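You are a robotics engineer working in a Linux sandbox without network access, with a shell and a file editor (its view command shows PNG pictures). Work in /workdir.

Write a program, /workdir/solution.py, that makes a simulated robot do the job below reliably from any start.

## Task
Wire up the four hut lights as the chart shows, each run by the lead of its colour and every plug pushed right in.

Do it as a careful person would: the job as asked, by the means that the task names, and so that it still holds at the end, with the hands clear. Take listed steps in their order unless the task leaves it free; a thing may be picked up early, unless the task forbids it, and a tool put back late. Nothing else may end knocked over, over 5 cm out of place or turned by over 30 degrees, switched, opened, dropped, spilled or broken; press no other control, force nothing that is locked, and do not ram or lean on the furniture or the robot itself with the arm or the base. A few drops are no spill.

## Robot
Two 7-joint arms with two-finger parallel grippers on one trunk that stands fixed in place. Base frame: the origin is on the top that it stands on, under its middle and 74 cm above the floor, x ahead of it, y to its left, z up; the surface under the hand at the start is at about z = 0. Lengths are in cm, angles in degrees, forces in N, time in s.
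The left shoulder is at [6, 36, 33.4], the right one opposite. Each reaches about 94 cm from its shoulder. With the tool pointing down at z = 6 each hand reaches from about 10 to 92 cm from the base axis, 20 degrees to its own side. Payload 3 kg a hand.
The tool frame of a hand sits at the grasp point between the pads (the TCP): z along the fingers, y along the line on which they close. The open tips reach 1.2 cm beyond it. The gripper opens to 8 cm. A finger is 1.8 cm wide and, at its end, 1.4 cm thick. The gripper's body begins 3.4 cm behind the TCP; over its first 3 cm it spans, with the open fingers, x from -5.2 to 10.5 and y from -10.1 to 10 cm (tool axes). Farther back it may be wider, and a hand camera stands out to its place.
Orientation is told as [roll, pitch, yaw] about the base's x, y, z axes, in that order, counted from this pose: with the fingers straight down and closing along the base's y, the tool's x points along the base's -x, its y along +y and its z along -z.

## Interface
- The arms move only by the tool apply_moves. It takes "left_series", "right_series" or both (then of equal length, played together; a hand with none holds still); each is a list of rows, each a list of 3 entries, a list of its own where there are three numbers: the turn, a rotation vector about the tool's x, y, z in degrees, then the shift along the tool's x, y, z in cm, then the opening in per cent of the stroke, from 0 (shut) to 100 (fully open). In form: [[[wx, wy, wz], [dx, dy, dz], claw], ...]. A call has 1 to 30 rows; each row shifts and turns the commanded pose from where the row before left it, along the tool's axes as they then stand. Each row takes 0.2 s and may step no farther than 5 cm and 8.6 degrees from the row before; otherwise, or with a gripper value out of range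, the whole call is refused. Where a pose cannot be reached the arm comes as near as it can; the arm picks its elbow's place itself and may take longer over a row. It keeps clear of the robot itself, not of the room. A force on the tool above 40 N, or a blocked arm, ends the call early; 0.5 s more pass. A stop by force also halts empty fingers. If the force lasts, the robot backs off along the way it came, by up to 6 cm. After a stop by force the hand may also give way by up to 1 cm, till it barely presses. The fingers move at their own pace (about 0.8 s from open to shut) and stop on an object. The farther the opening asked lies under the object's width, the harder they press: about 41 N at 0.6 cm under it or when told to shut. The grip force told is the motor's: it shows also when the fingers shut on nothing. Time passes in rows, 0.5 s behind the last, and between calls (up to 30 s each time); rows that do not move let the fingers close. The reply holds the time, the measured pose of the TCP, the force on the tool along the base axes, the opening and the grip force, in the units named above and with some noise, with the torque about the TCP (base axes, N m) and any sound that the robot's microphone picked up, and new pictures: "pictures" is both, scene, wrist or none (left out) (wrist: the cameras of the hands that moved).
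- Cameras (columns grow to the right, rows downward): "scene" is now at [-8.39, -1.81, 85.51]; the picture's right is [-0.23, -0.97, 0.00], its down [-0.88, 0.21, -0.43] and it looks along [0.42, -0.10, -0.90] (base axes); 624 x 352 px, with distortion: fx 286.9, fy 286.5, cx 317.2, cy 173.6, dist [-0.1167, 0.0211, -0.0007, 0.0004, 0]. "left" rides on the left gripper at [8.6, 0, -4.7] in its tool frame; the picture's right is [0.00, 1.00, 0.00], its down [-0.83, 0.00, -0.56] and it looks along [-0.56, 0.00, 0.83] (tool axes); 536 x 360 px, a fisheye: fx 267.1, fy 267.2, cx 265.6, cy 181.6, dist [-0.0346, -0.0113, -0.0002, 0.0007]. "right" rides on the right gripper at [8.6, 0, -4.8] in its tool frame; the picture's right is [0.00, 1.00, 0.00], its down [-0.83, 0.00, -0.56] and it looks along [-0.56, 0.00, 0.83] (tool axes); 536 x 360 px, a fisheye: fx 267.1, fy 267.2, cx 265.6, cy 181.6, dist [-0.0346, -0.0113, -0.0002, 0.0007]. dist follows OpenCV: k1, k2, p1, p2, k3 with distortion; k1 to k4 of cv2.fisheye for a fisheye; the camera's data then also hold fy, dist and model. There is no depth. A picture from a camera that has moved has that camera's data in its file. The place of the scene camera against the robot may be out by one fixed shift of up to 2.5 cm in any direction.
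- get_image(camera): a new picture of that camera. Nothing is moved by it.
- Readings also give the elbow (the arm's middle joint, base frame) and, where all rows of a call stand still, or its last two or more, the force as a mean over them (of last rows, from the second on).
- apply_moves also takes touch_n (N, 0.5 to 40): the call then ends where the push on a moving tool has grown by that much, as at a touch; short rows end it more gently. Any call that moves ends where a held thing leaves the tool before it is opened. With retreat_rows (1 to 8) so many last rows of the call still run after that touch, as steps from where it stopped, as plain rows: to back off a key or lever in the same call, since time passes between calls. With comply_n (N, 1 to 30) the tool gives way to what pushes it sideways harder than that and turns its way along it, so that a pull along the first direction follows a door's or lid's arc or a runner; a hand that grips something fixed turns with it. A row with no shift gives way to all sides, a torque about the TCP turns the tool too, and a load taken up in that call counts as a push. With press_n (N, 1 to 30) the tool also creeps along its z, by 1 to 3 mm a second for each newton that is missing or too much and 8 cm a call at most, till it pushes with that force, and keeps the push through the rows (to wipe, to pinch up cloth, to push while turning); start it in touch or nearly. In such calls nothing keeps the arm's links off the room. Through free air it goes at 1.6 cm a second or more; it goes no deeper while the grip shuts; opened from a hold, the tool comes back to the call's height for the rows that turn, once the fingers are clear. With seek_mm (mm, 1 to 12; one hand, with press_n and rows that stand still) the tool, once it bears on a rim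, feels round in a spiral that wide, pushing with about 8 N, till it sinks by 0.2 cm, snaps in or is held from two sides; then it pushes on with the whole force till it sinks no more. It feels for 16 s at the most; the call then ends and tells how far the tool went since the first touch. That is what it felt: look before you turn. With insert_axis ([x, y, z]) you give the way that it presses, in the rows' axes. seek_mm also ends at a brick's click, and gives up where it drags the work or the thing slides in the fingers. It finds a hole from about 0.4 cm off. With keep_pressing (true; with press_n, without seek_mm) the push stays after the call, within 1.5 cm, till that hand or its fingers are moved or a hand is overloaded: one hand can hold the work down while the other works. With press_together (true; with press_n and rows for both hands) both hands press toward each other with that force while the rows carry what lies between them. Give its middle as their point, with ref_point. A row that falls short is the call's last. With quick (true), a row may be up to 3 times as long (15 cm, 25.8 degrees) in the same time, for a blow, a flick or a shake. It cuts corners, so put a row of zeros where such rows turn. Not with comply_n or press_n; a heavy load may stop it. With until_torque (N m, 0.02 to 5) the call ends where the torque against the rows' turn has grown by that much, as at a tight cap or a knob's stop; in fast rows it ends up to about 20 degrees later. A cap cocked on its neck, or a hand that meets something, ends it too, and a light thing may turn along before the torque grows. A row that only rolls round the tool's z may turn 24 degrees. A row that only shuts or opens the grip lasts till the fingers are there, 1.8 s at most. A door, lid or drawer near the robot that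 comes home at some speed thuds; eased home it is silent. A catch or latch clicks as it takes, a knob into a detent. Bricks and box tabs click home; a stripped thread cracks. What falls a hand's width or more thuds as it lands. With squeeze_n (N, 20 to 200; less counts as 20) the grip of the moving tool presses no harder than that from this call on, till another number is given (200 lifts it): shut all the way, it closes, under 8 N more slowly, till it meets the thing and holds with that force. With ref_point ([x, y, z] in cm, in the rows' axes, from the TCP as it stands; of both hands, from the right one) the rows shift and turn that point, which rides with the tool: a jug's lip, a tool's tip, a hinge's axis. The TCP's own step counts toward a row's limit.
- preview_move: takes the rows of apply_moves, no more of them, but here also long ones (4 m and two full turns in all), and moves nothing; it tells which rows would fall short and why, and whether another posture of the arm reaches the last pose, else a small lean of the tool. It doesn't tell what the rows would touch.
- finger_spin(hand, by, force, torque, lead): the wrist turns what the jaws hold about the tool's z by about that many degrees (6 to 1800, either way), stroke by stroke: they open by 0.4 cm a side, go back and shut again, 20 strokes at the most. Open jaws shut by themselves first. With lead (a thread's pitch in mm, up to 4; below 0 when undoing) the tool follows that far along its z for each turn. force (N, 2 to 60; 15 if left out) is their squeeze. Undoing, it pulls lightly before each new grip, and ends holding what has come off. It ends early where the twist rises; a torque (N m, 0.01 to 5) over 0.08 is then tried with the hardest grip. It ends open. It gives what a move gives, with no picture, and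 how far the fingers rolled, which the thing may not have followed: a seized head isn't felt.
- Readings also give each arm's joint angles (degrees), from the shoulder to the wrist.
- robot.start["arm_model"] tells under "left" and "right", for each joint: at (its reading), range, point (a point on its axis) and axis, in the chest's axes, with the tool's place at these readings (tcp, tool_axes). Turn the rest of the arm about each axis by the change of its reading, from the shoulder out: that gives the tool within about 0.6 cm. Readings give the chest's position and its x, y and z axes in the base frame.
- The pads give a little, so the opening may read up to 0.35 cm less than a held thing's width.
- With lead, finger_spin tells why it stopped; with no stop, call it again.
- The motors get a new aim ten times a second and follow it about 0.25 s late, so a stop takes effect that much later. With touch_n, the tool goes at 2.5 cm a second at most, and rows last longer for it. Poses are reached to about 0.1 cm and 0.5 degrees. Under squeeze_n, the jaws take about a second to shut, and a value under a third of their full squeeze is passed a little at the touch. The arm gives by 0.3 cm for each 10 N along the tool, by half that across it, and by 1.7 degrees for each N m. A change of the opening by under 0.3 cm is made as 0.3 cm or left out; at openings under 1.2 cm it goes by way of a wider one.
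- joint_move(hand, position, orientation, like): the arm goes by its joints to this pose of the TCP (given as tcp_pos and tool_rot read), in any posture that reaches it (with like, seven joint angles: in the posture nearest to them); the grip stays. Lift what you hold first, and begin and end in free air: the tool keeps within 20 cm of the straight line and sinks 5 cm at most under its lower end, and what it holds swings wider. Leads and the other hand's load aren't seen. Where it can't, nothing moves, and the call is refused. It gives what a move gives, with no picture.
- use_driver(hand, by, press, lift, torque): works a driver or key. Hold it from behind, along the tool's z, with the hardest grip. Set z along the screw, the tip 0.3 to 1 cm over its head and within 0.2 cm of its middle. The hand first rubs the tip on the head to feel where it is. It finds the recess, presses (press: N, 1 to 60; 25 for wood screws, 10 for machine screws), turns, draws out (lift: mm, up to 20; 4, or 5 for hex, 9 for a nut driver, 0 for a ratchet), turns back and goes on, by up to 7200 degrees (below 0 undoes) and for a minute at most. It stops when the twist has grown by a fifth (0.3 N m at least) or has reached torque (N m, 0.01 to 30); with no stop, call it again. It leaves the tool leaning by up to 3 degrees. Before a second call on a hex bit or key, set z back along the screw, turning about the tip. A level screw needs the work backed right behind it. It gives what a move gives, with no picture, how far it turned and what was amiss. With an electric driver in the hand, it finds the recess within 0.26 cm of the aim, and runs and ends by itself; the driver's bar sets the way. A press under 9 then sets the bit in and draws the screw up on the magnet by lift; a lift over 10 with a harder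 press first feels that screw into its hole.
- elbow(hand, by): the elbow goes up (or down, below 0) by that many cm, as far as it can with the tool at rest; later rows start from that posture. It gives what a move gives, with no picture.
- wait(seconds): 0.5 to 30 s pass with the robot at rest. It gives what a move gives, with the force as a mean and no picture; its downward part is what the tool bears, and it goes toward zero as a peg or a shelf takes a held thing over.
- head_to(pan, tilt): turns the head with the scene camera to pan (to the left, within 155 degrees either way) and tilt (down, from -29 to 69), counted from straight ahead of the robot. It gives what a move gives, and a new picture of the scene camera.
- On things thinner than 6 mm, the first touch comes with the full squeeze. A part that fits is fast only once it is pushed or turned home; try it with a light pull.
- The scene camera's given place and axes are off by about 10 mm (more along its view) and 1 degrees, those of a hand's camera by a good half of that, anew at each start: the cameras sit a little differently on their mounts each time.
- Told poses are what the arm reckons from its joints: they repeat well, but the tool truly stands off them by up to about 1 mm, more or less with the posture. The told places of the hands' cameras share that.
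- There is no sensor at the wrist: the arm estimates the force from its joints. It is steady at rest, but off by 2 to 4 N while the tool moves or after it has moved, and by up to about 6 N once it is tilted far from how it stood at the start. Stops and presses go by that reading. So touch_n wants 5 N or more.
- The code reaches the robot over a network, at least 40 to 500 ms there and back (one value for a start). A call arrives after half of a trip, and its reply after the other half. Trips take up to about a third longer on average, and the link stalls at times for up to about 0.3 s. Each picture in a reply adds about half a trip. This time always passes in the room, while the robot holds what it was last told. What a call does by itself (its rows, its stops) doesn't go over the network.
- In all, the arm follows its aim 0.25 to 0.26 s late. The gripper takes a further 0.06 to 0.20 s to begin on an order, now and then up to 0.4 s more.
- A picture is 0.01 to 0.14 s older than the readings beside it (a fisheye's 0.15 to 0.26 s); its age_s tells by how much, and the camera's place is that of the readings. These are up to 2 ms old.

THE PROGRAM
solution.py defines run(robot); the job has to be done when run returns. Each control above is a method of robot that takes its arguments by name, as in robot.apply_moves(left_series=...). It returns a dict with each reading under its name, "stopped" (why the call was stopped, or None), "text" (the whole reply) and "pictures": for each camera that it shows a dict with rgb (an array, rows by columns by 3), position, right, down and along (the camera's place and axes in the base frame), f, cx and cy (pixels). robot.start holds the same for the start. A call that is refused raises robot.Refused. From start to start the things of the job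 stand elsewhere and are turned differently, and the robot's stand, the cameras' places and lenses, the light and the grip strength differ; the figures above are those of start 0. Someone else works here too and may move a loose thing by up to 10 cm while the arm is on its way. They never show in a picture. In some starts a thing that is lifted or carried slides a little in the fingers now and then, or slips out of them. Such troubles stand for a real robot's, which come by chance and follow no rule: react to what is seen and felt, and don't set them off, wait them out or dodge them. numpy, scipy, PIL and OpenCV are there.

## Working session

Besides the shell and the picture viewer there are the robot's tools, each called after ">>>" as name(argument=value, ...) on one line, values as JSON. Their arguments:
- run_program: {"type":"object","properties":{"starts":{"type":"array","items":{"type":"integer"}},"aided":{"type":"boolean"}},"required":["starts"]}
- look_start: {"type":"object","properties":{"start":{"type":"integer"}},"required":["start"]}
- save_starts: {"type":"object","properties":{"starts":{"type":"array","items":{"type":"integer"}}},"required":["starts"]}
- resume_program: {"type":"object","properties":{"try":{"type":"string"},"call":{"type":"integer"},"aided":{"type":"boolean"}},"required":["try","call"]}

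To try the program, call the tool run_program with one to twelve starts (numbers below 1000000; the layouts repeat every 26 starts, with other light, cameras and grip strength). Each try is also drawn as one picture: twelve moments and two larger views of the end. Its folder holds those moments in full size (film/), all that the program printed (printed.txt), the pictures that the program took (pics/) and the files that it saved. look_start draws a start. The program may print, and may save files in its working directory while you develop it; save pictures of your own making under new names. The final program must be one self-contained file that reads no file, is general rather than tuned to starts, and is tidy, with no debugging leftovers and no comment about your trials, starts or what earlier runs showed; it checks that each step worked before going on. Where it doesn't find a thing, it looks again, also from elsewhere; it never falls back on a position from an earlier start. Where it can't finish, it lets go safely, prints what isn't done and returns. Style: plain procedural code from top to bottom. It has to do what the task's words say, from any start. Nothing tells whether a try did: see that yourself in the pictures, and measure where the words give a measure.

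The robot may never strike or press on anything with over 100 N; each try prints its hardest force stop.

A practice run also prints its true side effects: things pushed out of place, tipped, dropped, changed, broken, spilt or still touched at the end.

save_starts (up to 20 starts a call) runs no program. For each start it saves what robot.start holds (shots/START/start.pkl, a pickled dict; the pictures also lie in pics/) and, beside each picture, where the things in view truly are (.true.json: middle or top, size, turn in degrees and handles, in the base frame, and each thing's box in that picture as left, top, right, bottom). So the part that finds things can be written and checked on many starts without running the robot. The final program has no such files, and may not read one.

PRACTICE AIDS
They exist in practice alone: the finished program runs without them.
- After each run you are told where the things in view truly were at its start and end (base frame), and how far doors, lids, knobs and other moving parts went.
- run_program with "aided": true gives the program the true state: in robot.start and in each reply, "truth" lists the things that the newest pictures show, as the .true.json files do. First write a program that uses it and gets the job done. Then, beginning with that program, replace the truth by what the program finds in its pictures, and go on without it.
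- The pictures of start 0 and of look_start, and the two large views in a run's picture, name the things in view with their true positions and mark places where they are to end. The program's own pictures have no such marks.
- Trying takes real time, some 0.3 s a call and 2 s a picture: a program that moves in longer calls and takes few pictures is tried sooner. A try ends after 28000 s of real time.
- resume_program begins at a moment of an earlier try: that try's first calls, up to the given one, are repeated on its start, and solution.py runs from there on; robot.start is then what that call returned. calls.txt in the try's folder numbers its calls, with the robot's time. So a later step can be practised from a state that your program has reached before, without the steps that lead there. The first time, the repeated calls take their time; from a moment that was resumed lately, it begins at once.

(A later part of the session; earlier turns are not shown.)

```bash
cd /workdir && cat src/p3_see.py src/p4_row.py src/dbg.py
```

```text
# ---------------------------------------------------------------- cameras

CAMERA_PLACE, CAMERA_SLANT = np.array([8.6, 0.0, -4.75]), 34.3
HUES = {"red": 0.0, "yellow": 48.0, "green": 140.0, "blue": 215.0}


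def camera_view(picture, error=np.zeros(6)):
    """A picture with its camera shifted and turned by the error of its mount."""
    axes = np.array([picture["right"], picture["down"], picture["along"]], float)
    return dict(picture, place=picture["position"] + error[:3] @ axes,
                axes=Rotation.from_rotvec(error[3:], degrees=True).as_matrix() @ axes)


def take_view(robot, hand):
    """A new picture; the arm rests a moment first, as a picture is older than the pose told with it."""
    note(robot.wait(seconds=0.5))
    picture = note(robot.get_image(camera=hand))["pictures"][hand]
    return camera_view(dict(picture, tool=(*tool_pose(hand), finger_gap(hand))), world["mount"][hand])


def lens(view, off_axis):
    """How far from the picture's middle, in focal lengths, a ray at this angle (radians) lands."""
    k = view["dist"]
    if view["model"] == "fisheye":
        return off_axis * np.polyval([k[3], k[2], k[1], k[0], 1], off_axis ** 2)
    slope = np.tan(np.minimum(off_axis, 1.2))
    return slope * np.polyval([k[4], k[1], k[0], 1], slope ** 2)


def to_pixels(view, points):
    local = (points - view["place"]) @ view["axes"].T
    across = np.hypot(local[..., 0], local[..., 1]) + 1e-9
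    scale = lens(view, np.minimum(np.arctan2(across, local[..., 2]), 1.6)) / across
    return local[..., :2] * scale[..., None] * [view["f"], view["fy"]] + [view["cx"], view["cy"]]


def to_rays(view, pixels):
    flat = (pixels - np.array([view["cx"], view["cy"]])) / [view["f"], view["fy"]]
    radius = np.linalg.norm(flat, axis=-1, keepdims=True) + 1e-9
    angles = np.linspace(0, 1.5, 600)
    angle = np.interp(radius, lens(view, angles), angles)
    return np.concatenate([flat / radius * np.sin(angle), np.cos(angle)], -1) @ view["axes"]


def sample(view, points, image=None, outside=0):
    """What the picture (or an image made from it) shows at a grid of points."""
    pixels = to_pixels(view, points).astype(np.float32)
    return cv2.remap(view["rgb"] if image is None else image, pixels[..., 0], pixels[..., 1], cv2.INTER_LINEAR,
                     borderValue=outside)


def level_grid(xs, ys, z):
    return np.stack(np.broadcast_arrays(xs[:, None], ys, z), -1)


def looking_pose(target, yaw, slant, distance):
    """The tool pose from which the hand's camera looks at target along yaw, slant degrees off straight down."""
    axes = tool_axes(yaw, slant - CAMERA_SLANT)
    sight = heading(yaw) * np.sin(np.radians(slant)) - UP * np.cos(np.radians(slant))
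    return target - distance * sight - axes @ CAMERA_PLACE, axes


def look_at(robot, hand, target, yaw, slant, distance, leeway=1.0):
    """Take a picture of target from about this direction, wherever the arm is at ease."""
    goals, costs = [], []
    for turn, tip, farther in ((0, 0, 0), (12, 0, 0), (-12, 0, 0), (0, -12, 2), (25, -6, 2), (-25, -6, 2),
                               (0, -20, 5), (45, -10, 3), (-45, -10, 3)):
        pose = looking_pose(target, yaw + turn * leeway, slant + tip * (slant > 15), distance + farther)
        if hand_room(*pose, finger_gap(hand)) > 3:
            postures, cost = good_postures(hand, [pose], finger_gap(hand))
            goals.append(postures)
            costs.append(cost + abs(turn) / 100 + abs(tip) / 60)
            if len(cost) and cost.min() < 0.2:
                break
    if not goals:
        raise Setback("no room to look")
    travel(robot, hand, np.vstack(goals), np.concatenate(costs))
    return take_view(robot, hand)


def mount_error(views):
    """The shift and turn of a hand's camera that make rays to the same features in several views meet."""
    sift, found = cv2.SIFT_create(1500, contrastThreshold=0.02, enable_precise_upscale=True), []
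    for view in views:
        grey = cv2.resize(cv2.cvtColor(view["rgb"], cv2.COLOR_RGB2GRAY), None, fx=2, fy=2, interpolation=cv2.INTER_CUBIC)
        points, looks = sift.detectAndCompute(grey, None)
        pixels = np.array([point.pt for point in points]) / 2 - 0.25
        found.append((to_rays(dict(view, axes=np.eye(3)), pixels), looks))
    pairs = []
    for i in range(len(views)):
        for j in range(i):
            for best, second in cv2.BFMatcher().knnMatch(found[i][1], found[j][1], k=2):
                one, two = found[i][0][best.queryIdx], found[j][0][best.trainIdx]
                if best.distance < 0.72 * second.distance and np.linalg.norm(one - two) > 0.012:
                    pairs.append((i, j, *one, *two))
    pairs = np.array(pairs).reshape(-1, 8)

    def misses(error, pairs):
        cameras = [camera_view(view, error) for view in views]
        places, axes = np.array([c["place"] for c in cameras]), np.array([c["axes"] for c in cameras])
        i, j = pairs[:, :2].astype(int).T
        one, two = np.einsum("ni,nij->nj", pairs[:, 2:5], axes[i]), np.einsum("ni,nij->nj", pairs[:, 5:], axes[j])
        across = np.cross(one, places[j] - places[i]), np.cross(two, places[j] - places[i])
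        pixels = views[0]["f"] * (across[0] * two).sum(1) / np.sqrt((across[0] ** 2 + across[1] ** 2).sum(1) + 1e-9)
        return np.r_[pixels, 0.5 * error]

    error = np.zeros(6)
    for limit, scale in ((14, 3.0), (5, 1.0), (2, 0.4)):
        near = pairs[abs(misses(error, pairs)[:-6]) < limit]
        error = least_squares(misses, error, loss="cauchy", f_scale=scale, args=(near,)).x
    dbg("mount", error.round(2), len(near), np.median(abs(misses(error, near))).round(2))
    return error if (abs(misses(error, near)) < 0.8).sum() > 80 and abs(error).max() < 3 else None


# ---------------------------------------------------------------- the row of boxes

def on_row(behind, along, z=0.0):
    """A point given from the foot of the dimmer's front: behind that front, along the row to the left, and up."""
    origin, yaw = world["row"]
    return origin + behind * heading(yaw) + along * heading(yaw + 90) + z * UP


def row_coordinates(points):
    origin, yaw = world["row"]
    return (points - origin) @ heading(yaw), (points - origin) @ heading(yaw + 90)


def at_socket(name, before=0.0):
    return on_row(-before, SOCKETS[name], SOCKET_HEIGHT)


def set_row(origin, yaw, doubt):
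    """Place the row, and with it the chart behind it, the shelf above that, the walls and the things at the table's end."""
    def box(front, back, along, width, low, high):
        size = np.array([back - front, width, high - low]) + 2 * doubt
        return block(on_row((front + back) / 2, along, (low + high) / 2), yaw, size)

    world["row"] = origin, yaw
    huts = [along for name, along in SOCKETS.items() if name.endswith("hut")]
    world["boxes"] = np.array([box(0, 6.5, 0, 20, -4, 5.4), box(0, 6.5, SOCKETS["cells"], 6.4, -4, 4)]
                              + [box(0, 6.5, along, 6.4, -4, 4) for along in huts]
                              + [box(0.3, 6.3, along, 7.2, 4, 11.4) for along in huts])
    room = [box(8.5, 99, ROW_END - 50, 100, -50, 13), box(12, 99, ROW_END - 50, 100, -50, 27),
            box(6, 99, 0, 400, 60, 200), box(32, 99, 0, 400, -50, 200), box(-200, 99, SIDE_WALL - 50, 100, -50, 200),
            box(-200, 99, FREE_END + 50, 100, -50, 9)]
    world["blocks"] = np.vstack([world["boxes"], room])


def colour_strengths(image, white):
    """For each hut's colour, how strongly each pixel of an image shows it."""
    hue, strength, bright = cv2.split(cv2.cvtColor(np.float32(image / white), cv2.COLOR_RGB2HSV))
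    return {colour: strength * (abs(wrap(hue - wanted)) < 25) * (bright > 0.1) for colour, wanted in HUES.items()}


def thickest(strength):
    """The pixel in the middle of the largest spot of a colour."""
    share = cv2.GaussianBlur(np.float32(strength > 0.4), (0, 0), 6)
    return np.unravel_index(share.argmax(), share.shape)


def spot_row(view):
    """Place the row roughly, by the huts' roofs in a picture of the scene camera; tells whether all four showed."""
    grid = level_grid(np.arange(15, 70, 0.4), np.arange(-75, 55, 0.4), 9.0)
    top = sample(view, grid)
    roofs = [grid[thickest(part)] for part in colour_strengths(top, np.median(top[top.any(-1)], axis=0)).values()]
    origin, yaw, misses = lay_row([SOCKETS[f"{colour} hut"] for colour in HUES], np.array(roofs))
    if misses.max() < 2.5:
        set_row(origin - 4.8 * heading(yaw), yaw, 2.5)
    return misses.max() < 2.5


def lay_row(alongs, places, weights=None):
    """Origin and yaw of the row that has these points at these distances along it, and how far each is off."""
    alongs = np.array(alongs)
    yaw = yaw_of(np.polyfit(alongs, places, 1, w=weights)[0]) - 90
    origins = (places - alongs[:, None] * heading(yaw + 90)) * [1, 1, 0]
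    origin = np.average(origins, axis=0, weights=weights)
    return origin, yaw, np.linalg.norm(origins - origin, axis=1)


def socket_strength(view, places):
    """How much the picture at each place differs from a small upright ring around it."""
    tones = np.log(view["rgb"].astype(np.float32) + 12)

    def around(radius, count):
        return np.array([sample(view, places + radius * np.array([0, np.cos(a), np.sin(a)]), tones, (np.nan,) * 3)
                         for a in np.arange(count) * 2 * np.pi / count])

    steps = around(0.65, 8) - around(0.15, 4).mean(0)
    return np.nan_to_num(np.sort((steps * unit(steps.mean(0) + 1e-6)).sum(-1), axis=0)[1])


def find_sockets(views):
    """Place the row exactly, by its sockets in several views; tells whether they showed."""
    step, (origin, yaw), alongs = 0.06, world["row"], np.array(list(SOCKETS.values()))
    xs, ys = origin[0] + np.arange(-10, 10, step), origin[1] + np.arange(-40, 43, step)
    grid = level_grid(xs, ys, SOCKET_HEIGHT)
    weights = np.array([(np.maximum((grid - v["place"])[..., 0], 1) / ((grid - v["place"]) ** 2).sum(-1)) ** 4
                        for v in views])
    strength = (np.array([socket_strength(view, grid) for view in views]) * weights).sum(0) / weights.sum(0)
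    strength = cv2.GaussianBlur(np.float32(strength), (0, 0), 1.5)
    wide = np.sqrt(ndimage.maximum_filter(np.maximum(strength, 0), 5))
    best, shifts = (0, None), np.mgrid[-140:141:2, -140:141:2].reshape(2, -1).T
    for turn in np.arange(-4, 4, 0.2):
        cells = np.int32((origin + alongs[:, None] * heading(yaw + turn + 90) - grid[0, 0])[:, :2] / step)
        tries = np.clip(cells + shifts[:, None], 6, np.array(wide.shape) - 7)
        score = wide[tries[..., 0], tries[..., 1]].sum(1)
        best = max(best, (score.max(), tries[score.argmax()]), key=lambda pair: pair[0])
    places, peaks = [], []
    for i, j in best[1]:
        patch = strength[i - 6:i + 7, j - 6:j + 7]
        crest = np.maximum(patch - 0.6 * patch.max(), 0) + 1e-9
        places.append(np.average(grid[i - 6:i + 7, j - 6:j + 7].reshape(-1, 3), axis=0, weights=crest.ravel()))
        peaks.append(np.clip(patch.max(), 0.01, 0.5))
    origin, yaw, misses = lay_row(alongs, np.array(places), np.array(peaks))
    dbg("row", origin.round(2), round(yaw, 2), np.round(peaks, 2), misses.round(2))
    found = ((np.array(peaks) > 0.15) & (misses < 0.3)).sum() >= 6
    if found:
        set_row(origin, yaw, 0.0)
    return found


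def read_chart(view):
    """The two sockets that each lead joins on the chart, from right to left; None if the view doesn't show it plainly.

    Between the drawn yellow and green huts, the four coloured lines rise side by side to sockets 1 to 4."""
    heights, alongs = np.meshgrid(np.arange(25, 4, -0.12), np.arange(36, -36, -0.15), indexing="ij")
    sheet = sample(view, on_row(11.3 + 0.73 * heights[..., None], alongs[..., None], heights[..., None]))
    strengths = colour_strengths(sheet, cv2.medianBlur(sheet, 61) + 1.0)
    shares = np.linspace(0.15, 0.85, 141)
    left, right = (np.array(thickest(strengths[colour])) for colour in ("yellow", "green"))
    band = (left + shares[:, None] * (right - left) + np.arange(34, 47)[:, None, None] * [1, 0]).T
    profiles = {colour: ndimage.map_coordinates(strengths[colour], band, order=1).mean(1) for colour in HUES}
    colours = sorted(HUES, key=lambda colour: profiles[colour].argmax())
    steps = np.diff([shares[profiles[colour].argmax()] for colour in colours])
    dbg("chart", colours, steps.round(3).tolist(), [round(float(p.max()), 2) for p in profiles.values()], [round(float(p[abs(np.arange(141) - p.argmax()) > 14].max()), 2) for p in profiles.values()])
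    if min(profile.max() for profile in profiles.values()) < 0.15 or abs(steps - 0.1).max() > 0.035:
        return None
    wiring = {"black": ("cells", "IN"), **{colour: (f"{colour} hut", str(k + 1)) for k, colour in enumerate(colours)}}
    return dict(sorted(wiring.items(), key=lambda lead: max(SOCKETS[name] for name in lead[1])))


# ---- debugging helpers
import pickle, time, os
np.set_printoptions(precision=2, suppress=True, linewidth=200)
NSNAP=[0]
def dbg(*a): print('%.0f'%world['reading']['t'],*a,file=open('log.txt','a') if os.path.exists('../../runs') or 1 and os.getcwd()!='/workdir' else None)
def dump(name,x):
    pickle.dump(x,open(f'd{NSNAP[0]:03d}_{name}.pkl','wb')); NSNAP[0]+=1
def snap(robot,cam,name=''):
    r=robot.get_image(camera=cam)
    return r
def st(h,tag=''):
    r=world['reading']
    print(tag,'t',r['t'],h,r[h+'_tcp_pos'],r[h+'_tool_rot'],'F',r[h+'_contact_force'],'gap',r[h+'_finger_gap'],[l[:110] for l in r['text'].split('\n') if not l.startswith(('t:','left_','right_','chest','head','left joints','right joints'))])
def slim(v): return {k:x for k,x in v.items()}
def say_way(turn,way,cpu):
    G=way["grip"];P=G["plug"]
    dbg("TURN",turn,P["colour"],P["middle"][:2].round(1),round(P["yaw"]),way["hand"],way["socket"] or "tow %s %s to %s"%(G["part"],G["point"][:2].round(1),way["spot"][:2].round(1)),"turn",round(wrap(G["yaw"]-P["yaw"])),"tilt",G["tilt"],"tips",G["tips"],"cost %.2f cpu %.1f"%(way["cost"],cpu))
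def save_turn(turn,table,way):
    pickle.dump({'views':world['raw'],'world':{k:v for k,v in world.items() if k not in('reading','socket postures','raw')},'reading':{k:v for k,v in world['reading'].items() if k!='pictures'}},open(f'turn{turn:02d}.pkl','wb'))
    cv2.imwrite(f'turn{turn:02d}.png',draw_turn(turn,table,way))
def draw_turn(turn,table,way):
    PAL=np.zeros((256,3),np.uint8);PAL[:]=(90,60,90);PAL[0]=(235,235,235);PAL[1]=(0,0,230);PAL[2]=(0,190,240);PAL[3]=(0,170,0);PAL[4]=(230,80,0);PAL[5]=(0,0,0)
    im=PAL[table['marks']][::-1,::-1].copy(); g=table['grid'][-1,-1]
    def px(p): return (int((g[1]-p[1])/CELL),int((g[0]-p[0])/CELL))
    for p in table['plugs']: cv2.arrowedLine(im,px(p['middle']),px(p['middle']+4*heading(p['yaw'])),(255,0,255),1,tipLength=.2)
    if way:
        G=way['grip']
        cv2.line(im,px(G['point']+3*heading(G['yaw']+90)),px(G['point']-3*heading(G['yaw']+90)),(255,255,0),2)
        cv2.line(im,px(G['point']),px(at_socket(way['socket']) if way['socket'] else way['spot']),(160,160,0),1)
    im=im[20:-50].copy()
    cv2.putText(im,str(turn),(4,22),0,.8,(0,255,255),2)
    return im
WIRING={'green': ('green hut', '4'), 'blue': ('blue hut', '2'), 'black': ('cells', 'IN'), 'yellow': ('yellow hut', '1'), 'red': ('red hut', '3')}
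world['wiring']=WIRING
```

```bash
cd /workdir && cat src/p5_leads.py
```

```text
# ---------------------------------------------------------------- seeing the leads

BARE, UNSEEN, CELL = 0, 255, 0.125
MARK = {colour: number + 1 for number, colour in enumerate([*HUES, "black"])}
FAN = np.array([heading(angle)[:2] for angle in range(0, 360, 6)])


def hidden_pixels(view):
    """Where the picture shows the boxes, the robot's own parts or the rim of the lens."""
    hidden = np.zeros(view["rgb"].shape[:2], np.uint8)
    hidden[cv2.dilate(np.uint8(cv2.blur(view["rgb"], (5, 5)).max(-1) < 8), np.ones((15, 15))) > 0] = 1
    lattice = np.mgrid[-1:1:2j, -1:1:5j, -1:1:2j].reshape(3, -1).T
    for box in world["boxes"]:
        corners = box[:3] + (lattice * (box[4:] + 0.25)) @ Rotation.from_euler("z", -box[3], degrees=True).as_matrix()
        corners[:, 2] = np.maximum(corners[:, 2], 0)
        if ((corners - view["place"]) @ view["axes"][2]).min() > 0:
            cv2.fillConvexPoly(hidden, cv2.convexHull(np.int32(to_pixels(view, corners))), 1)
    position, axes, gap = view["tool"]
    fingers = hand_balls(gap)[len(HAND_BALLS):]
    parts = np.vstack([np.c_[position + fingers[:, :3] @ axes.T, fingers[:, 3] + 0.45], POSTS + [0, 0, 0, 0.5]])
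    for part in parts[(parts[:, :3] - view["place"]) @ view["axes"][2] > parts[:, 3]]:
        sight = unit(part[:3] - view["place"])
        across = unit(np.cross(sight, view["axes"][0] + view["axes"][1]))
        rim = part[:3] + part[3] * FAN @ [across, np.cross(sight, across)]
        cv2.fillConvexPoly(hidden, np.int32(to_pixels(view, rim)), 1)
    return hidden > 0


def mark_colours(view):
    """The view with a mark for each pixel: bare table, the colour of a lead, or unseen."""
    def blur(image, spread):
        return cv2.GaussianBlur(np.float32(image), (0, 0), spread)

    hidden, rgb = hidden_pixels(view), blur(view["rgb"], 0.5)
    rays = to_rays(view, np.stack(np.meshgrid(np.arange(rgb.shape[1]), np.arange(rgb.shape[0])), -1))
    behind, along = row_coordinates(view["place"] + rays * view["place"][2] / np.maximum(-rays[..., 2:], 0.02))
    hidden |= (behind > np.where(along > ROW_END + 2, 16, 7)) | (along < SIDE_WALL + 1)
    pixels_per_cm = view["f"] / max(view["place"][2], 13)
    span = 2 * int(1.3 * pixels_per_cm) + 1
    filled = np.where(hidden[..., None], np.median(view["rgb"][~hidden], axis=0), view["rgb"])
    table = np.float32(cv2.medianBlur(np.uint8(filled), 2 * span + 1)) + 1
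    for _ in range(2):
        loss = 1 - rgb / table
        bare = ~hidden & (cv2.dilate(np.uint8((loss.max(-1) > 0.4) | (np.ptp(loss, axis=-1) > 0.14)), np.ones((5, 5))) == 0)
        weight = blur(bare, 0.7 * pixels_per_cm)[..., None] + 0.02
        table = (blur(rgb * bare[..., None], 0.7 * pixels_per_cm) + 0.02 * table) / weight
    loss = (1 - rgb / table) * ~hidden[..., None]
    deepest = cv2.dilate(blur(loss.max(-1), 0.5), np.ones((7, 7)))
    white = np.median(table[~hidden & (table.max(-1) <= np.percentile(table.max(-1)[~hidden], 20))], axis=0)
    unclipped = np.where(table > 245, white * (table / white).max(-1, keepdims=True), table)
    tint = blur(np.where(loss > 0.04, 1 - rgb / unclipped, loss), 1.3)
    hue = cv2.cvtColor(1 - tint, cv2.COLOR_RGB2HSV)[..., 0]
    marks = np.argmin([abs(wrap(hue - wanted)) for wanted in HUES.values()], axis=0) + 1
    light = rgb.mean(-1) * ~hidden
    around = cv2.morphologyEx(light, cv2.MORPH_CLOSE, cv2.getStructuringElement(cv2.MORPH_ELLIPSE, (span, span)))
    grey = np.ptp(tint, axis=-1) < 0.21 * tint.max(-1)
    marks[grey] = np.where((deepest > 0.45) & (light < 0.7 * around), MARK["black"], BARE)[grey]
    marks[loss.max(-1) < np.clip(0.6 * deepest, 0.24, 0.48)] = BARE
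    return dict(view, marks=np.uint8(np.where(hidden, UNSEEN, marks)))


def barrel_outline(view, middle, axis):
    """Pixels all round the outline of a plug's barrel."""
    side = unit(np.cross(axis, UP))
    ring = middle + PLUG_RADIUS * FAN[::2] @ [side, np.cross(side, axis)]
    centre = to_pixels(view, middle)
    rims = to_pixels(view, np.vstack([ring + BARREL_HALF * axis, ring - BARREL_HALF * axis])) - centre
    return centre + FAN * ((rims @ FAN.T).max(0) / np.maximum(FAN @ FAN.T, 1e-3)).min(1)[:, None]


def fit_plug(views, colour, middle, yaw, freedom):
    """Shift and turn a plug till its outline fits the views: its middle, its yaw and the share of outline that fits."""
    fields = []
    for view in views:
        own, scale = view["marks"] == MARK[colour], np.linalg.norm(middle - view["place"]) / view["f"]
        outside = cv2.distanceTransform(np.uint8(~own & (view["marks"] != UNSEEN)), cv2.DIST_L2, 5)
        inside = cv2.distanceTransform(np.uint8(own), cv2.DIST_L2, 5)
        fields.append(cv2.GaussianBlur(outside - inside, (0, 0), 0.8) * scale)

    def outlines(change):
        change = change * freedom
        return [barrel_outline(view, middle + change[:3], heading(yaw + change[3]))[:, ::-1].T for view in views]

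    def misses(change):
        gaps = [ndimage.map_coordinates(field, outline, order=1, mode="nearest")
                for field, outline in zip(fields, outlines(change))]
        return np.r_[np.concatenate(gaps), 0.08 * change]

    change = np.zeros(4)
    for scale in (0.3, 0.1):
        change = least_squares(lambda x: misses(x - 1), change + 1, loss="cauchy", f_scale=scale, diff_step=0.02,
                               max_nfev=25).x - 1
    seen = ndimage.map_coordinates(views[-1]["marks"], outlines(change)[-1], order=0, cval=UNSEEN) != UNSEEN
    fitting = (abs(misses(change)[-4 - len(FAN):-4]) < 0.2) & seen
    change = change * freedom
    return middle + change[:3], wrap(yaw + change[3]), fitting.sum() / max(seen.sum(), len(FAN) / 3)


def marks_in(view, points):
    return ndimage.map_coordinates(view["marks"], to_pixels(view, points)[:, ::-1].T, order=0, cval=UNSEEN)


def on_map(table, values, points, outside):
    cells = np.atleast_2d(points - table["grid"][0, 0])[:, :2].T / CELL
    return ndimage.map_coordinates(values, cells, order=0, cval=outside).reshape(points.shape[:-1])


def marks_on(table, points):
    return on_map(table, table["marks"], points, UNSEEN)


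def foreign(marks, colour):
    return (marks != BARE) & (marks != UNSEEN) & (marks != MARK[colour])


def patch(middle, yaw, along, across):
    """Points that fill a level rectangle, given by its ranges along yaw and across it."""
    steps = [np.linspace(low, high, int((high - low) / 0.15) + 1) for low, high in (along, across)]
    return middle + (steps[0][:, None, None] * heading(yaw) + steps[1][:, None] * heading(yaw + 90)).reshape(-1, 3)


def best_view(views, middle, reach=2.0):
    """The view that shows a place from nearest, with least of it hidden."""
    around = patch(middle, 0, (-reach, reach), (-reach, reach))
    return min(views, key=lambda v: np.linalg.norm(v["place"] - middle) + 40 * (marks_in(v, around) == UNSEEN).mean())


def without_seated(view):
    """The view with the plugs that sit in sockets blanked out."""
    marks = view["marks"].copy()
    for name in world["seated"]:
        for before in (BARREL_HALF, BARREL_HALF + 0.8):
            outline = np.int32(barrel_outline(view, at_socket(name, before), heading(world["row"][1])))
            cv2.fillPoly(marks, [outline], UNSEEN)
            cv2.polylines(marks, [outline], True, UNSEEN, 3)
    return dict(view, marks=marks)


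def map_table(views):
    """The table from above, each place as the nearest view shows it, and the loose plugs on it."""
    views = [without_seated(view) for view in views]
    origin = world["row"][0]
    grid = level_grid(np.arange(3, origin[0] + 14, CELL), origin[1] + np.arange(SIDE_WALL, 78, CELL), 0.3)
    marks, nearest = np.full(grid.shape[:2], UNSEEN, np.uint8), np.full(grid.shape[:2], 52.0)
    for view in views:
        pixels = to_pixels(view, grid).astype(np.float32)
        shown = cv2.remap(view["marks"], pixels[..., 0], pixels[..., 1], cv2.INTER_NEAREST, borderValue=UNSEEN)
        distance = np.linalg.norm(grid - view["place"], axis=-1)
        better = (shown != UNSEEN) & (distance < nearest)
        marks[better], nearest[better] = shown[better], distance[better]
    crowding = {colour: cv2.GaussianBlur(np.float32(foreign(marks, colour)), (0, 0), 1.5 / CELL) for colour in MARK}
    table = {"grid": grid, "marks": marks, "crowding": crowding, "views": views}
    table["plugs"] = [plug for colour in MARK for plug in find_plugs(table, colour)]
    return table


def plug_near(views, colour, middle):
    """The plug that best fits a blob: its boot and cord tell which way its pin points."""
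    def share(view, yaw, along, across):
        return (marks_in(view, patch(middle, yaw, along, across)) == MARK[colour]).mean()

    view = best_view(views, middle)
    yaw = max(range(0, 180, 10), key=lambda yaw: share(view, yaw, (-2.1, 2.1), (-0.45, 0.45)))
    middle, yaw, fit = fit_plug([view], colour, middle, yaw, [1, 1, 0, 30])
    tails = [share(best_view(views, middle - 2.6 * heading(way), 0.8), way, (-3.4, -1.9), (-0.6, 0.6))
             for way in (yaw, yaw + 180)]
    barrel = marks_in(view, patch(middle, yaw, (-1.1, 1.1), (-0.5, 0.5)))
    return {"colour": colour, "middle": middle, "yaw": wrap(yaw + 180 * np.argmax(tails)), "view": view,
            "fit": fit * (barrel != BARE).mean() * (barrel != UNSEEN).mean(), "tail": min(np.ptp(tails), 0.25),
            "covered": foreign(barrel, colour).mean()}


def find_plugs(table, colour):
    """The loose plugs of one lead: blobs much thicker than a cord."""
    thick = cv2.GaussianBlur(np.float32(table["marks"] == MARK[colour]), (0, 0), 0.4 / CELL)
    found, plugs = [], []
    while thick.max() > 0.65 and len(found) < 8:
        cell = np.unravel_index(thick.argmax(), thick.shape)
        blob = np.linalg.norm(table["grid"] - table["grid"][cell], axis=-1) < 1.8
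        middle = table["grid"][blob & (thick > 0.6)].mean(0) * [1, 1, 0] + PLUG_RADIUS * UP
        thick[blob] = 0
        found.append(plug_near(table["views"], colour, middle))
    for plug in sorted(found, key=lambda plug: -plug["fit"] - plug["tail"]):
        if plug["fit"] > 0.5 and all(box_distance(plug["middle"], plug_block(other)[None]) > 0.5 for other in plugs):
            plugs.append(plug)
    return plugs[:2 - len(seated_ends(colour))]


def plug_block(plug):
    return block(plug["middle"] - 0.2 * heading(plug["yaw"]), plug["yaw"], [4.0, 1.3, 1.4])


def seated_ends(colour):
    return [name for name in world["wiring"][colour] if name in world["seated"]]


def trace_cord(table, colour, ends):
    """Points on a lead's cord, the cord's direction at each, and the length of cord from each end to each point."""
    pixels = table["grid"][table["marks"] == MARK[colour]] * [1, 1, 0]
    points, yaws = [end * [1, 1, 0] for end in ends], [0.0] * len(ends)
    for i in np.unique(np.round(pixels / 1.2), axis=0, return_index=True)[1]:
        near = pixels[np.linalg.norm(pixels - pixels[i], axis=1) < 1.0]
        if len(near) > 20:
            spread, axes = np.linalg.eigh(np.cov(near[:, :2].T))
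            if spread[1] > 6 * spread[0]:
                points.append(near.mean(0))
                yaws.append(yaw_of(axes[:, 1]))
    points = np.array(points)
    hops = np.linalg.norm(points[:, None] - points, axis=-1) + 1e-3
    lengths = dijkstra(hops + 0.1 * np.maximum(hops - 2.5, 0) ** 2, indices=range(len(ends)))
    return points[len(ends):], np.array(yaws[len(ends):]), lengths[:, len(ends):]
```

```bash
cd /workdir && cat src/p6_choose.py; cat allturns.py; cat hv.py; cat lg.sh; cat mk.sh
```

```text
# ---------------------------------------------------------------- choosing what to do

# Grips, each as the hand's turn off the lead's direction and the opening that this takes.
PLUG_GRIPS = (0, 2.4), (20, 3.3), (-20, 3.3), (40, 4.6), (-40, 4.6)
TOWING_GRIPS = PLUG_GRIPS + ((90, 5.8),)
CORD_GRIPS = (0, 1.6), (30, 2.6), (-30, 2.6), (50, 3.8), (-50, 3.8)
GRIP_GAP, HOVER, PUSH = 2.4, 5.0, 20

# For each tilt of the hand that puts a plug in, how far behind the barrel's middle the TCP lies.
GRIP_BEHIND = {12: 0.45, 30: 0.72}


# The leads are wired from right to left. All but the first wait left of the row, side by side in lanes and with
# their near plugs in a staircase: these are the lanes, and how far along the row their far plugs lie.
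LANES, DEPTHS = (-17.0, -6.0, 1.0, 8.0), (97, 103, 109, 115)


def free_sockets(colour):
    return [name for name in world["wiring"][colour] if name not in world["seated"]]


def cord_anchor(name):
    """Where the cord leaves a plug that sits in this socket."""
    return at_socket(name, BARREL_HALF - BOOT_END)


def tried(*tags, near=None):
    """How often a step with these tags has fallen short of seating a plug; only near these points, if any are given."""
    return sum((near is None or np.linalg.norm((near - place)[..., :2], axis=-1) < 2.5) * 1
               for done, place in world["tried"] if set(tags) <= done)


def unease(table, colour, points):
    """How awkward a plug would be to pick up at these points: by the row or the robot, far out, or among other leads."""
    behind, along = row_coordinates(points)
    apart = np.linalg.norm(points[..., None, :2] - [SHOULDER["left"][:2], SHOULDER["right"][:2], (0, 0)], axis=-1)
    return (np.maximum(behind + 10.5, 0) / 2 * (along < 43) + np.maximum([24, 24, 19] - apart, 0).sum(-1) / 5
            + np.maximum(-22 - along, 0) / 15 + np.maximum(along - 54, 0) / 6
            + 5 * on_map(table, table["crowding"][colour], points, 0) + 0.7 * tried(colour, near=points))


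def seated_block(name):
    return block(at_socket(name, 2.3) - 1.3 * UP, world["row"][1], [4.6, 1.3, 4.0])


def obstacles(table, but=None):
    """The plugs, seated and loose, as boxes."""
    return [seated_block(name) for name in world["seated"]] + [plug_block(plug) for plug in table["plugs"] if plug is not but]


def tcp_height(tips, tilt):
    return tips + 1.2 * np.cos(np.radians(tilt)) + 0.9 * abs(np.sin(np.radians(tilt)))


def grip_poses(grip):
    """The tool's poses above a grip and at it; None where the hand has no room."""
    axes = tool_axes(grip["yaw"], grip["tilt"])
    position = grip["point"] + axes[:, 2] * (tcp_height(grip["tips"], grip["tilt"]) - grip["point"][2]) / axes[2, 2]
    poses = [(position - HOVER * axes[:, 2], axes), (position, axes)]
    return poses if all(hand_room(*pose, grip["gap"], grip["things"]) > 0.3 for pose in poses[::-1]) else None


def socket_poses(name, axes, held):
    """Tool poses above and before a socket, right before it and in it, for a plug whose middle is at held."""
    home, back = at_socket(name, BARREL_HALF) - axes @ held, -heading(world["row"][1])
    return [(home + 2.6 * back + 2.5 * UP, axes), (home + 1.5 * back, axes), (home, axes)]


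def in_hand(tilt, along=0.0):
    """A point on a held plug's axis, in the tool's frame."""
    return tool_axes(0, tilt).T @ [GRIP_BEHIND[tilt] + along, 0, -0.9]


def socket_postures(hand, name, tilt):
    """Postures from which a plug held at this tilt goes into a socket, and their costs."""
    if (hand, name, tilt) not in world["socket postures"]:
        goals, costs = [np.zeros((0, 7))], [np.zeros(0)]
        neighbours = [seated_block(other) for other in SOCKETS if other != name]
        for roll in (0, -5, 5, -10, 10, -16, 16):
            poses = socket_poses(name, tool_axes(world["row"][1], tilt, roll), in_hand(tilt))
            if hand_room(*poses[-1], GRIP_GAP, neighbours) > -0.2:
                postures, cost = good_postures(hand, poses, GRIP_GAP)
                goals.append(postures)
                costs.append(cost + abs(roll) / 40)
        world["socket postures"][hand, name, tilt] = np.vstack(goals), np.concatenate(costs)
    return world["socket postures"][hand, name, tilt]


def leash_of(colour, held_end, used=0.0, track=()):
    """Where the lead is fast, how much cord is free from there, where that cord ends in the tool's frame, and its track."""
    for name in seated_ends(colour):
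        return cord_anchor(name), CORD_LENGTH - 2.5 - used, held_end, ()
    return np.zeros(3), 1000.0, held_end, track


def track_in(point, name):
    """Two points to pass on a long pull to a socket, which lay the cord well before the row."""
    start, end = row_coordinates(point)[1], max(SOCKETS[name] + 6, -12)
    return [on_row(-12, min(start - 15, 28)), on_row(-14, end)] if start > end + 20 else ()


def track_out(point, berth):
    """Two points to pass on the pull to a berth: between the row's end and the left arm's foot, then into the lane."""
    (behind, along), lane = row_coordinates(point), row_coordinates(berth)[0]
    along = max(along + 4, ROW_END)
    return [on_row(np.clip(behind + lane / 3, -10.5, -7.5), along), on_row(max(lane - 3, -11), along + 20)]


def plugging_cost(table, plug, name):
    """What putting this plug into this socket does to the lead's other end, or to the plugs that its loop will cover."""
    colour, alongs = plug["colour"], [SOCKETS[end] for end in world["wiring"][plug["colour"]]]
    others = [other for other in table["plugs"] if other is not plug]
    if seated_ends(colour):
        return 0.25 * sum(min(alongs) - 3 < row_coordinates(other["middle"])[1] < max(alongs) + 3 for other in others)
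    twisted = (SOCKETS[name] > np.mean(alongs)) != (plug["yaw"] > world["row"][1])
    for mate in (other for other in others if other["colour"] == colour):
        cord = (mate["middle"] - cord_anchor(name)) * [1, 1, 0]
        slack = CORD_LENGTH - np.linalg.norm(cord)
        moved = mate["middle"] + unit(cord) * min(slack, 0.4 * slack)
        worse = unease(table, colour, moved) - unease(table, colour, mate["middle"])
        return 4.0 * twisted + max(slack, 0) / 20 + max(-slack, 0) / 50 + 0.6 * worse
    return 4.0 * twisted + 0.5


def plugging_ideas(table, plug):
    """Ways to pick a plug up as it lies and put it in; the tips stay above any other cord that lies beside it."""
    colour, things = plug["colour"], obstacles(table, plug)
    costs = {name: plugging_cost(table, plug, name) for name in free_sockets(colour)}
    for (turn, gap), tilt in itertools.product(PLUG_GRIPS, GRIP_BEHIND):
        yaw, reach = plug["yaw"] + turn, gap / 2 + 1.7
        beside = foreign(marks_on(table, patch(plug["middle"], yaw, (-1.8, 1.0), (-reach, reach))), colour).sum() > 3
        tips = 0.33 if beside else 0.12
        back = GRIP_BEHIND[tilt] - (tcp_height(tips, tilt) - PLUG_RADIUS) * np.tan(np.radians(tilt))
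        grip = {"plug": plug, "part": "plug", "point": plug["middle"] - back * heading(plug["yaw"]), "back": back,
                "yaw": yaw, "tilt": tilt, "gap": gap, "tips": tips, "things": things, "widths": (1.0, 1.4)}
        for name, hand in itertools.product(costs, HANDS):
            cost = (costs[name] + abs(turn) / 80 + beside * tilt / 30 + 0.1 * (tilt > 12) + 12 * plug["covered"]
                    + 0.4 * tried(name, hand, tilt) + tried(colour, "plug", near=plug["middle"]))
            yield {"cost": cost, "grip": grip, "hand": hand, "socket": name,
                   "leash": leash_of(colour, in_hand(tilt, BOOT_END), track=track_in(plug["middle"], name))}


def landings(table, plugs, point, trails):
    """The best few places to draw a point of a lead to, with their costs; trails are the lengths from it to the plugs."""
    colour = plugs[0]["colour"]
    spots = on_row(*(-np.mgrid[10:23:2, -54:28:3].reshape(2, -1, 1)), point[2])
    anchor, length, *_ = leash_of(colour, None, trails[0])
    way = np.linalg.norm(spots - point, axis=1)
    costs = way / 80 + 99 * ((way < 6) | (np.linalg.norm(spots - anchor, axis=1) > length - 2))
    others = np.array([other["middle"] for other in table["plugs"] if other["colour"] != colour]).reshape(-1, 3)
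    costs += 0.3 * unease(table, colour, spots)
    for plug, trail in zip(plugs, trails):
        middles = np.tile(plug["middle"], (len(spots), 1))
        for share in np.linspace(0, 1, 20):
            pull = (point + share * (spots - point) - middles) * [1, 1, 0] + 1e-6
            middles += unit(pull) * np.maximum(np.linalg.norm(pull, axis=1, keepdims=True) - trail, 0)
        pushed = np.linalg.norm(point - plug["middle"]) - np.linalg.norm(spots - middles, axis=1)
        freed = np.minimum(np.linalg.norm(middles - plug["middle"], axis=1) / 6, 1)
        relief = unease(table, colour, plug["middle"]) if len(plugs) == 2 else -1.0
        costs += (unease(table, colour, middles) - relief + np.maximum(pushed, 0) / 8
                  - freed * min(12 * plug["covered"] + 2 * (not plug["fit"]), 3))
        apart = np.linalg.norm(np.linspace(spots, middles, 25)[:, :, None] - others, axis=-1).min(0)
        costs += np.maximum(1 - apart / (4 if trail else 8), 0).sum(1)
    best = []
    for i in np.argsort(costs):
        if len(best) < 4 and costs[i] < 9 and all(np.linalg.norm(spots[i] - spot) > 7 for _, spot in best):
            best.append((costs[i], spots[i]))
    return best


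def towing_holds(table, plugs):
    """The places on a lead to draw it by: part, plug, point, the lead's direction there, lengths to the plugs, cost."""
    for plug in (plug for plug in plugs if plug["fit"]):
        trails = [(np.linalg.norm(other["middle"] - plug["middle"]) + CORD_LENGTH + 4) / 2 * (other is not plug)
                  for other in plugs]
        yield "plug", plug, plug["middle"], plug["yaw"], trails, 12 * plug["covered"]
    anchors = [cord_anchor(name) for name in seated_ends(plugs[0]["colour"])]
    points, yaws, lengths = trace_cord(table, plugs[0]["colour"], [plug["middle"] for plug in plugs] + anchors)
    if anchors:
        lengths = np.maximum(lengths[:1], CORD_LENGTH - lengths[1:])
    for point, yaw, trails in zip(points, yaws, lengths.T):
        if 4.5 < trails.min() < 36:
            yield "cord", plugs[trails.argmin()], point, yaw, np.minimum(trails, CORD_LENGTH), 0.9


def towing_ideas(table, plugs, berth=None):
    """Ways to draw a lead, by a plug or by its cord, to its berth or else to where its plugs are easier to pick up."""
    colour = plugs[0]["colour"]
    for part, plug, point, along, trails, risk in towing_holds(table, plugs):
        if berth is None:
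            spots = landings(table, plugs, point, trails)
        elif plug is max(plugs, key=lambda plug: plug["middle"][1]) and min(trails) < 20:
            spots = [(min(trails) / 20, berth - min(trails) * heading(world["row"][1] + 90) + point[2] * UP)]
        else:
            continue
        things = obstacles(table, plug if part == "plug" else None)
        leash = leash_of(colour, np.zeros(3), trails[0], () if berth is None else track_out(point, berth))
        risk += 1.2 + 0.3 * tried(colour, "tow") + tried(colour, part, "tow", near=point)
        for turn, gap in TOWING_GRIPS if part == "plug" else CORD_GRIPS:
            under = marks_on(table, patch(point, along + turn, (-1.0, 1.0), (-gap / 2 - 1.6, gap / 2 + 1.6)))
            beside = foreign(under, colour).sum() > 2
            if part == "cord" and (beside or (under == MARK[colour]).mean() > 0.2):
                continue
            for yaw, tilt in itertools.product((along + turn, along + turn + 180), (8, 30, -12)):
                grip = {"plug": plug, "part": part, "point": point, "back": 0.0, "yaw": yaw, "tilt": tilt, "gap": gap,
                        "tips": 0.33 if part == "plug" else -0.05, "things": things,
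                        "widths": (0.9, 4.8) if part == "plug" else (0.05, 0.6)}
                for (cost, spot), hand in itertools.product(spots, HANDS):
                    cost += risk + abs(turn) / 100 + abs(tilt - 8) / 150 + 0.2 * beside
                    yield {"cost": cost, "grip": grip, "hand": hand, "socket": None, "spot": spot, "far": berth is not None, "leash": leash}


def endings(idea):
    """The ways in which a step may end: the poses where a tow lets go, and the arm's postures there or at the socket.

    A towing hand best turns with the cord, but any other turn will do."""
    grip = idea["grip"]
    if idea["socket"]:
        yield None, socket_postures(idea["hand"], idea["socket"], grip["tilt"])
        return
    ends = [cord_anchor(name) - 14 * heading(world["row"][1]) for name in seated_ends(grip["plug"]["colour"])]
    ends += [grip["point"]] * idea["far"]
    swing = sum(wrap(yaw_of(idea["spot"] - end) - grip["plug"]["yaw"]) for end in ends if grip["part"] == "plug")
    swing += wrap(2 * (grip["plug"]["yaw"] - grip["yaw"])) / 2 * (grip["gap"] < 5.5 and grip["part"] == "plug")
    turns = [swing, swing / 2, 0, 50, -50]
    for turn in (turn for k, turn in enumerate(turns) if all(abs(turn - other) > 20 for other in turns[:k])):
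        poses = grip_poses(dict(grip, point=idea["spot"], yaw=grip["yaw"] + turn, tips=grip["tips"] + 0.35))
        if poses:
            yield poses, good_postures(idea["hand"], poses, grip["gap"])


def with_postures(idea):
    """The idea with the postures to start from and what they cost; None if the arm can't take those at both ends."""
    grip, hand = idea["grip"], idea["hand"]
    if "poses" not in grip:
        grip["poses"] = grip_poses(grip)
    if not grip["poses"] or (idea["socket"] and not len(socket_postures(hand, idea["socket"], grip["tilt"])[1])):
        return None
    if hand not in grip:
        grip[hand] = good_postures(hand, grip["poses"], grip["gap"])
    for _, goals in endings(idea) if len(grip[hand][1]) else ():
        if len(goals[1]):
            costs = grip[hand][1] + (cdist(grip[hand][0], goals[0]) / 400 + goals[1]).min(1)
            return dict(idea, starts=(grip[hand][0], costs), cost=idea["cost"] + costs.min() + 0.25 * (hand != world["hands"][0]))
    return None


def with_route(way):
    """The way with one posture to start from, if the arm can get there and carry the lead on from there; else None."""
    hand, grip, (postures, costs) = way["hand"], way["grip"], way["starts"]
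    usable = costs < costs.min() + 1.3
    for drop, goals in endings(way):
        for _ in range(2):
            if not usable.any() or not len(goals[1]):
                break
            path = plan_carry(hand, (postures[usable], costs[usable]), goals, way["leash"])
            if path is None:
                dbg("no carry")
                break
            approach = plan_travel(hand, joints(hand), path[:1], np.zeros(1), grip["gap"], PARK[OTHER[hand]], 4)
            if approach:
                return dict(way, approach=approach, path=path, drop=drop, goals=goals)
            usable &= abs(postures - path[0]).max(1) > 40
    return None


def unseen_plug(table, colour):
    """A stand-in for a plug that no view shows: the far end of what shows of its cord."""
    known = [plug["middle"] for plug in table["plugs"] if plug["colour"] == colour]
    known += [cord_anchor(name) for name in seated_ends(colour)] + [on_row(-15, 0)]
    points, _, (lengths,) = trace_cord(table, colour, known[:1])
    if not (lengths < 60).any():
        return []
    end = points[np.where(lengths < 60, lengths, 0).argmax()]
    return [{"colour": colour, "middle": end + PLUG_RADIUS * UP, "yaw": 0.0, "fit": 0, "covered": 0}]


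def share_out_berths(table):
    """Where each waiting lead's far plug is to lie: in lanes that keep the order in which the leads lie now."""
    def depth(colour):
        behind, along = row_coordinates(table["grid"][table["marks"] == MARK[colour]])
        return np.median(np.r_[behind[along > 5], -15])

    waiting = list(world["wiring"])[1:]
    lanes = waiting[:1] + sorted(waiting[1:], key=depth)
    return {colour: on_row(LANES[lanes.index(colour)], along) for colour, along in zip(waiting, DEPTHS)}


def in_the_way(table, colour):
    """Whether a lead lies before the row, or has at least not been drawn away from it."""
    plugs = [plug for plug in table["plugs"] if plug["colour"] == colour]
    alongs = [row_coordinates(plug["middle"])[1] for plug in plugs]
    return bool(plugs) and (min(alongs) < ROW_END - 4 or (max(alongs) < 55 and all(plug["yaw"] > 0 for plug in plugs)))


def tasks(table):
    """What there is to do, as (extra cost, colour, berth): finish a lead, clear the table, then begin the next one."""
    order = list(world["wiring"])
    begun = [colour for colour in order if len(seated_ends(colour)) == 1]
    loose = [colour for colour in order if not seated_ends(colour)]
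    astray = [colour for colour in loose[1:] if in_the_way(table, colour)]
    for colour in begun:
        yield 0.0, colour, None
    for colour in astray:
        berth = world["berths"][colour]
        yield 8.0 * bool(begun) + (LANES[-1] - row_coordinates(berth)[0]) / 20, colour, berth
    for place, colour in enumerate(loose):
        wait = min(place, 1) * (6.0 if loose[0] in order[:2] else 2.0)
        yield 8.0 * bool(begun) + 9.0 * bool(astray) + wait * (colour not in astray), colour, None


def ideas_for(table, colour, berth):
    plugs = [plug for plug in table["plugs"] if plug["colour"] == colour]
    ideas = [idea for plug in plugs if berth is None for idea in plugging_ideas(table, plug)]
    if len(plugs) < len(free_sockets(colour)) and all(row_coordinates(plug["middle"])[1] < ROW_END for plug in plugs):
        plugs += unseen_plug(table, colour)
    return ideas + (list(towing_ideas(table, plugs, berth)) if plugs else [])


def choose_step(table):
    """The cheapest next step. Ideas are worked out best first, and only as far as it takes to tell."""
    numbers, routes = itertools.count(), 0
    queue = sorted((extra - 3, next(numbers), {"task": task, "extra": extra}) for extra, *task in tasks(table))
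    while queue and routes < 12:
        _, number, idea = heapq.heappop(queue)
        if "task" in idea:
            for new in ideas_for(table, *idea["task"]):
                new["cost"] += idea["extra"]
                heapq.heappush(queue, (new["cost"] + 0.8, next(numbers), new))
        elif "starts" not in idea:
            way = with_postures(idea)
            if way:
                heapq.heappush(queue, (way["cost"], number, way))
        elif len(idea["grip"][idea["hand"]][1]):
            way, routes = with_route(idea), routes + 1
            if way:
                return way
            dbg("no route for", idea["grip"]["plug"]["colour"], idea["hand"], idea["socket"], idea["grip"]["point"], round(idea["grip"]["yaw"]), idea["grip"]["tilt"])
            idea["grip"][idea["hand"]] = (), ()
    return None
import sys,glob,pickle,re
sys.path.insert(0,'/workdir')
import solution as S, old_sol as O
import numpy as np
out=[]
for d in sorted(glob.glob('runs/02[247]_start*'))[int(sys.argv[1])::2]:
    hov=[pickle.load(open(f,'rb')) for f in sorted(glob.glob(d+'/d*hover.pkl'))]
    log=open(d+'/log.txt').read()
    for f in sorted(glob.glob(d+'/turn*.pkl')):
        D=pickle.load(open(f,'rb'))
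        for M in (S,O): M.world.update(D['world']);M.world['reading']=D['reading'];M.set_row(*M.world['row'],0)
        table=S.map_table(D['views'])
        old=[p for c in O.MARK for p in O.find_plugs(table,c)]
        t=int(f[-6:-4])
        for p in table['plugs']:
            q=[o for o in old if np.linalg.norm(o['middle']-p['middle'])<0.5]
            if not q or abs(S.wrap(q[0]['yaw']-p['yaw']))>20 or p['tail']<0.08: print(d,t,p['colour'],p['middle'].round(1),round(p['yaw']),'tail %.2f'%p['tail'],'old',q and (round(q[0]['yaw']),round(q[0]['tail'],2)),flush=True)
        m=re.search(r'TURN %d (.*)\n((?:(?!.*TURN).*\n)*)'%t,log)
        if m and 'tow cord' not in m.group(1):
            for k,(v,hp) in enumerate(hov):
                q=[o for o in old if np.linalg.norm(o['middle']-hp['middle'])<1e-3]
                if q:
                    out.append(dict(run=d,turn=t,k=k,head=m.group(1),body=m.group(2),hover=v,plug=q[0],row=S.world['row']))
pickle.dump(out,open('/tmp/hov%s.pkl'%sys.argv[1],'wb'))
import sys,glob
exec(open('/workdir/solution.py').read())
from mont import mont
d=sys.argv[1];ims=[]
D=pickle.load(open(d+'/turn00.pkl','rb'));world.update(D['world']);world['reading']=D['reading'];set_row(*world['row'],0)
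PAL=np.zeros((256,3),np.uint8);PAL[:]=(90,60,90);PAL[0]=(235,235,235);PAL[1]=(0,0,230);PAL[2]=(0,190,240);PAL[3]=(0,170,0);PAL[4]=(230,80,0);PAL[5]=(0,0,0)
fs=sorted(glob.glob(d+'/d*hover.pkl'))
for a in sys.argv[2:]:
    v,p=pickle.load(open(fs[int(a)],'rb'));v=mark_colours(v)
    c=to_pixels(v,p['middle']).astype(int);x0=int(np.clip(c[0]-110,0,536-220));y0=int(np.clip(c[1]-80,0,200))
    o=np.int32(barrel_outline(v,p['middle'],heading(p['yaw'])))
    i=v['rgb'][...,::-1].copy();m=PAL[v['marks']].copy()
    for k in (i,m): cv2.polylines(k,[o],True,(255,0,255),1)
    im=np.hstack([k[y0:y0+160,x0:x0+220][::-1,::-1] for k in (i,m)]).copy();cv2.putText(im,a+' '+p['colour'],(4,14),0,.5,(255,0,255),1);ims.append(im)
mont(ims,3,'v/a.png',1.2)
f=$1/log.txt; [ -f $f ] || f=$1/printed.txt
grep -v "stop .* \(the force on the tool changed\|it sank and bears\)" $f | sed 's/array(//g; s/np.float64//g; s/  */ /g' | grep -E "${2:-TURN|SETBACK|came|passed its|stopped}" | cut -c1-${3:-150}
cat src/p[0-9]*.py src/dbg.py ${1:-ex.py} > solution.py
```

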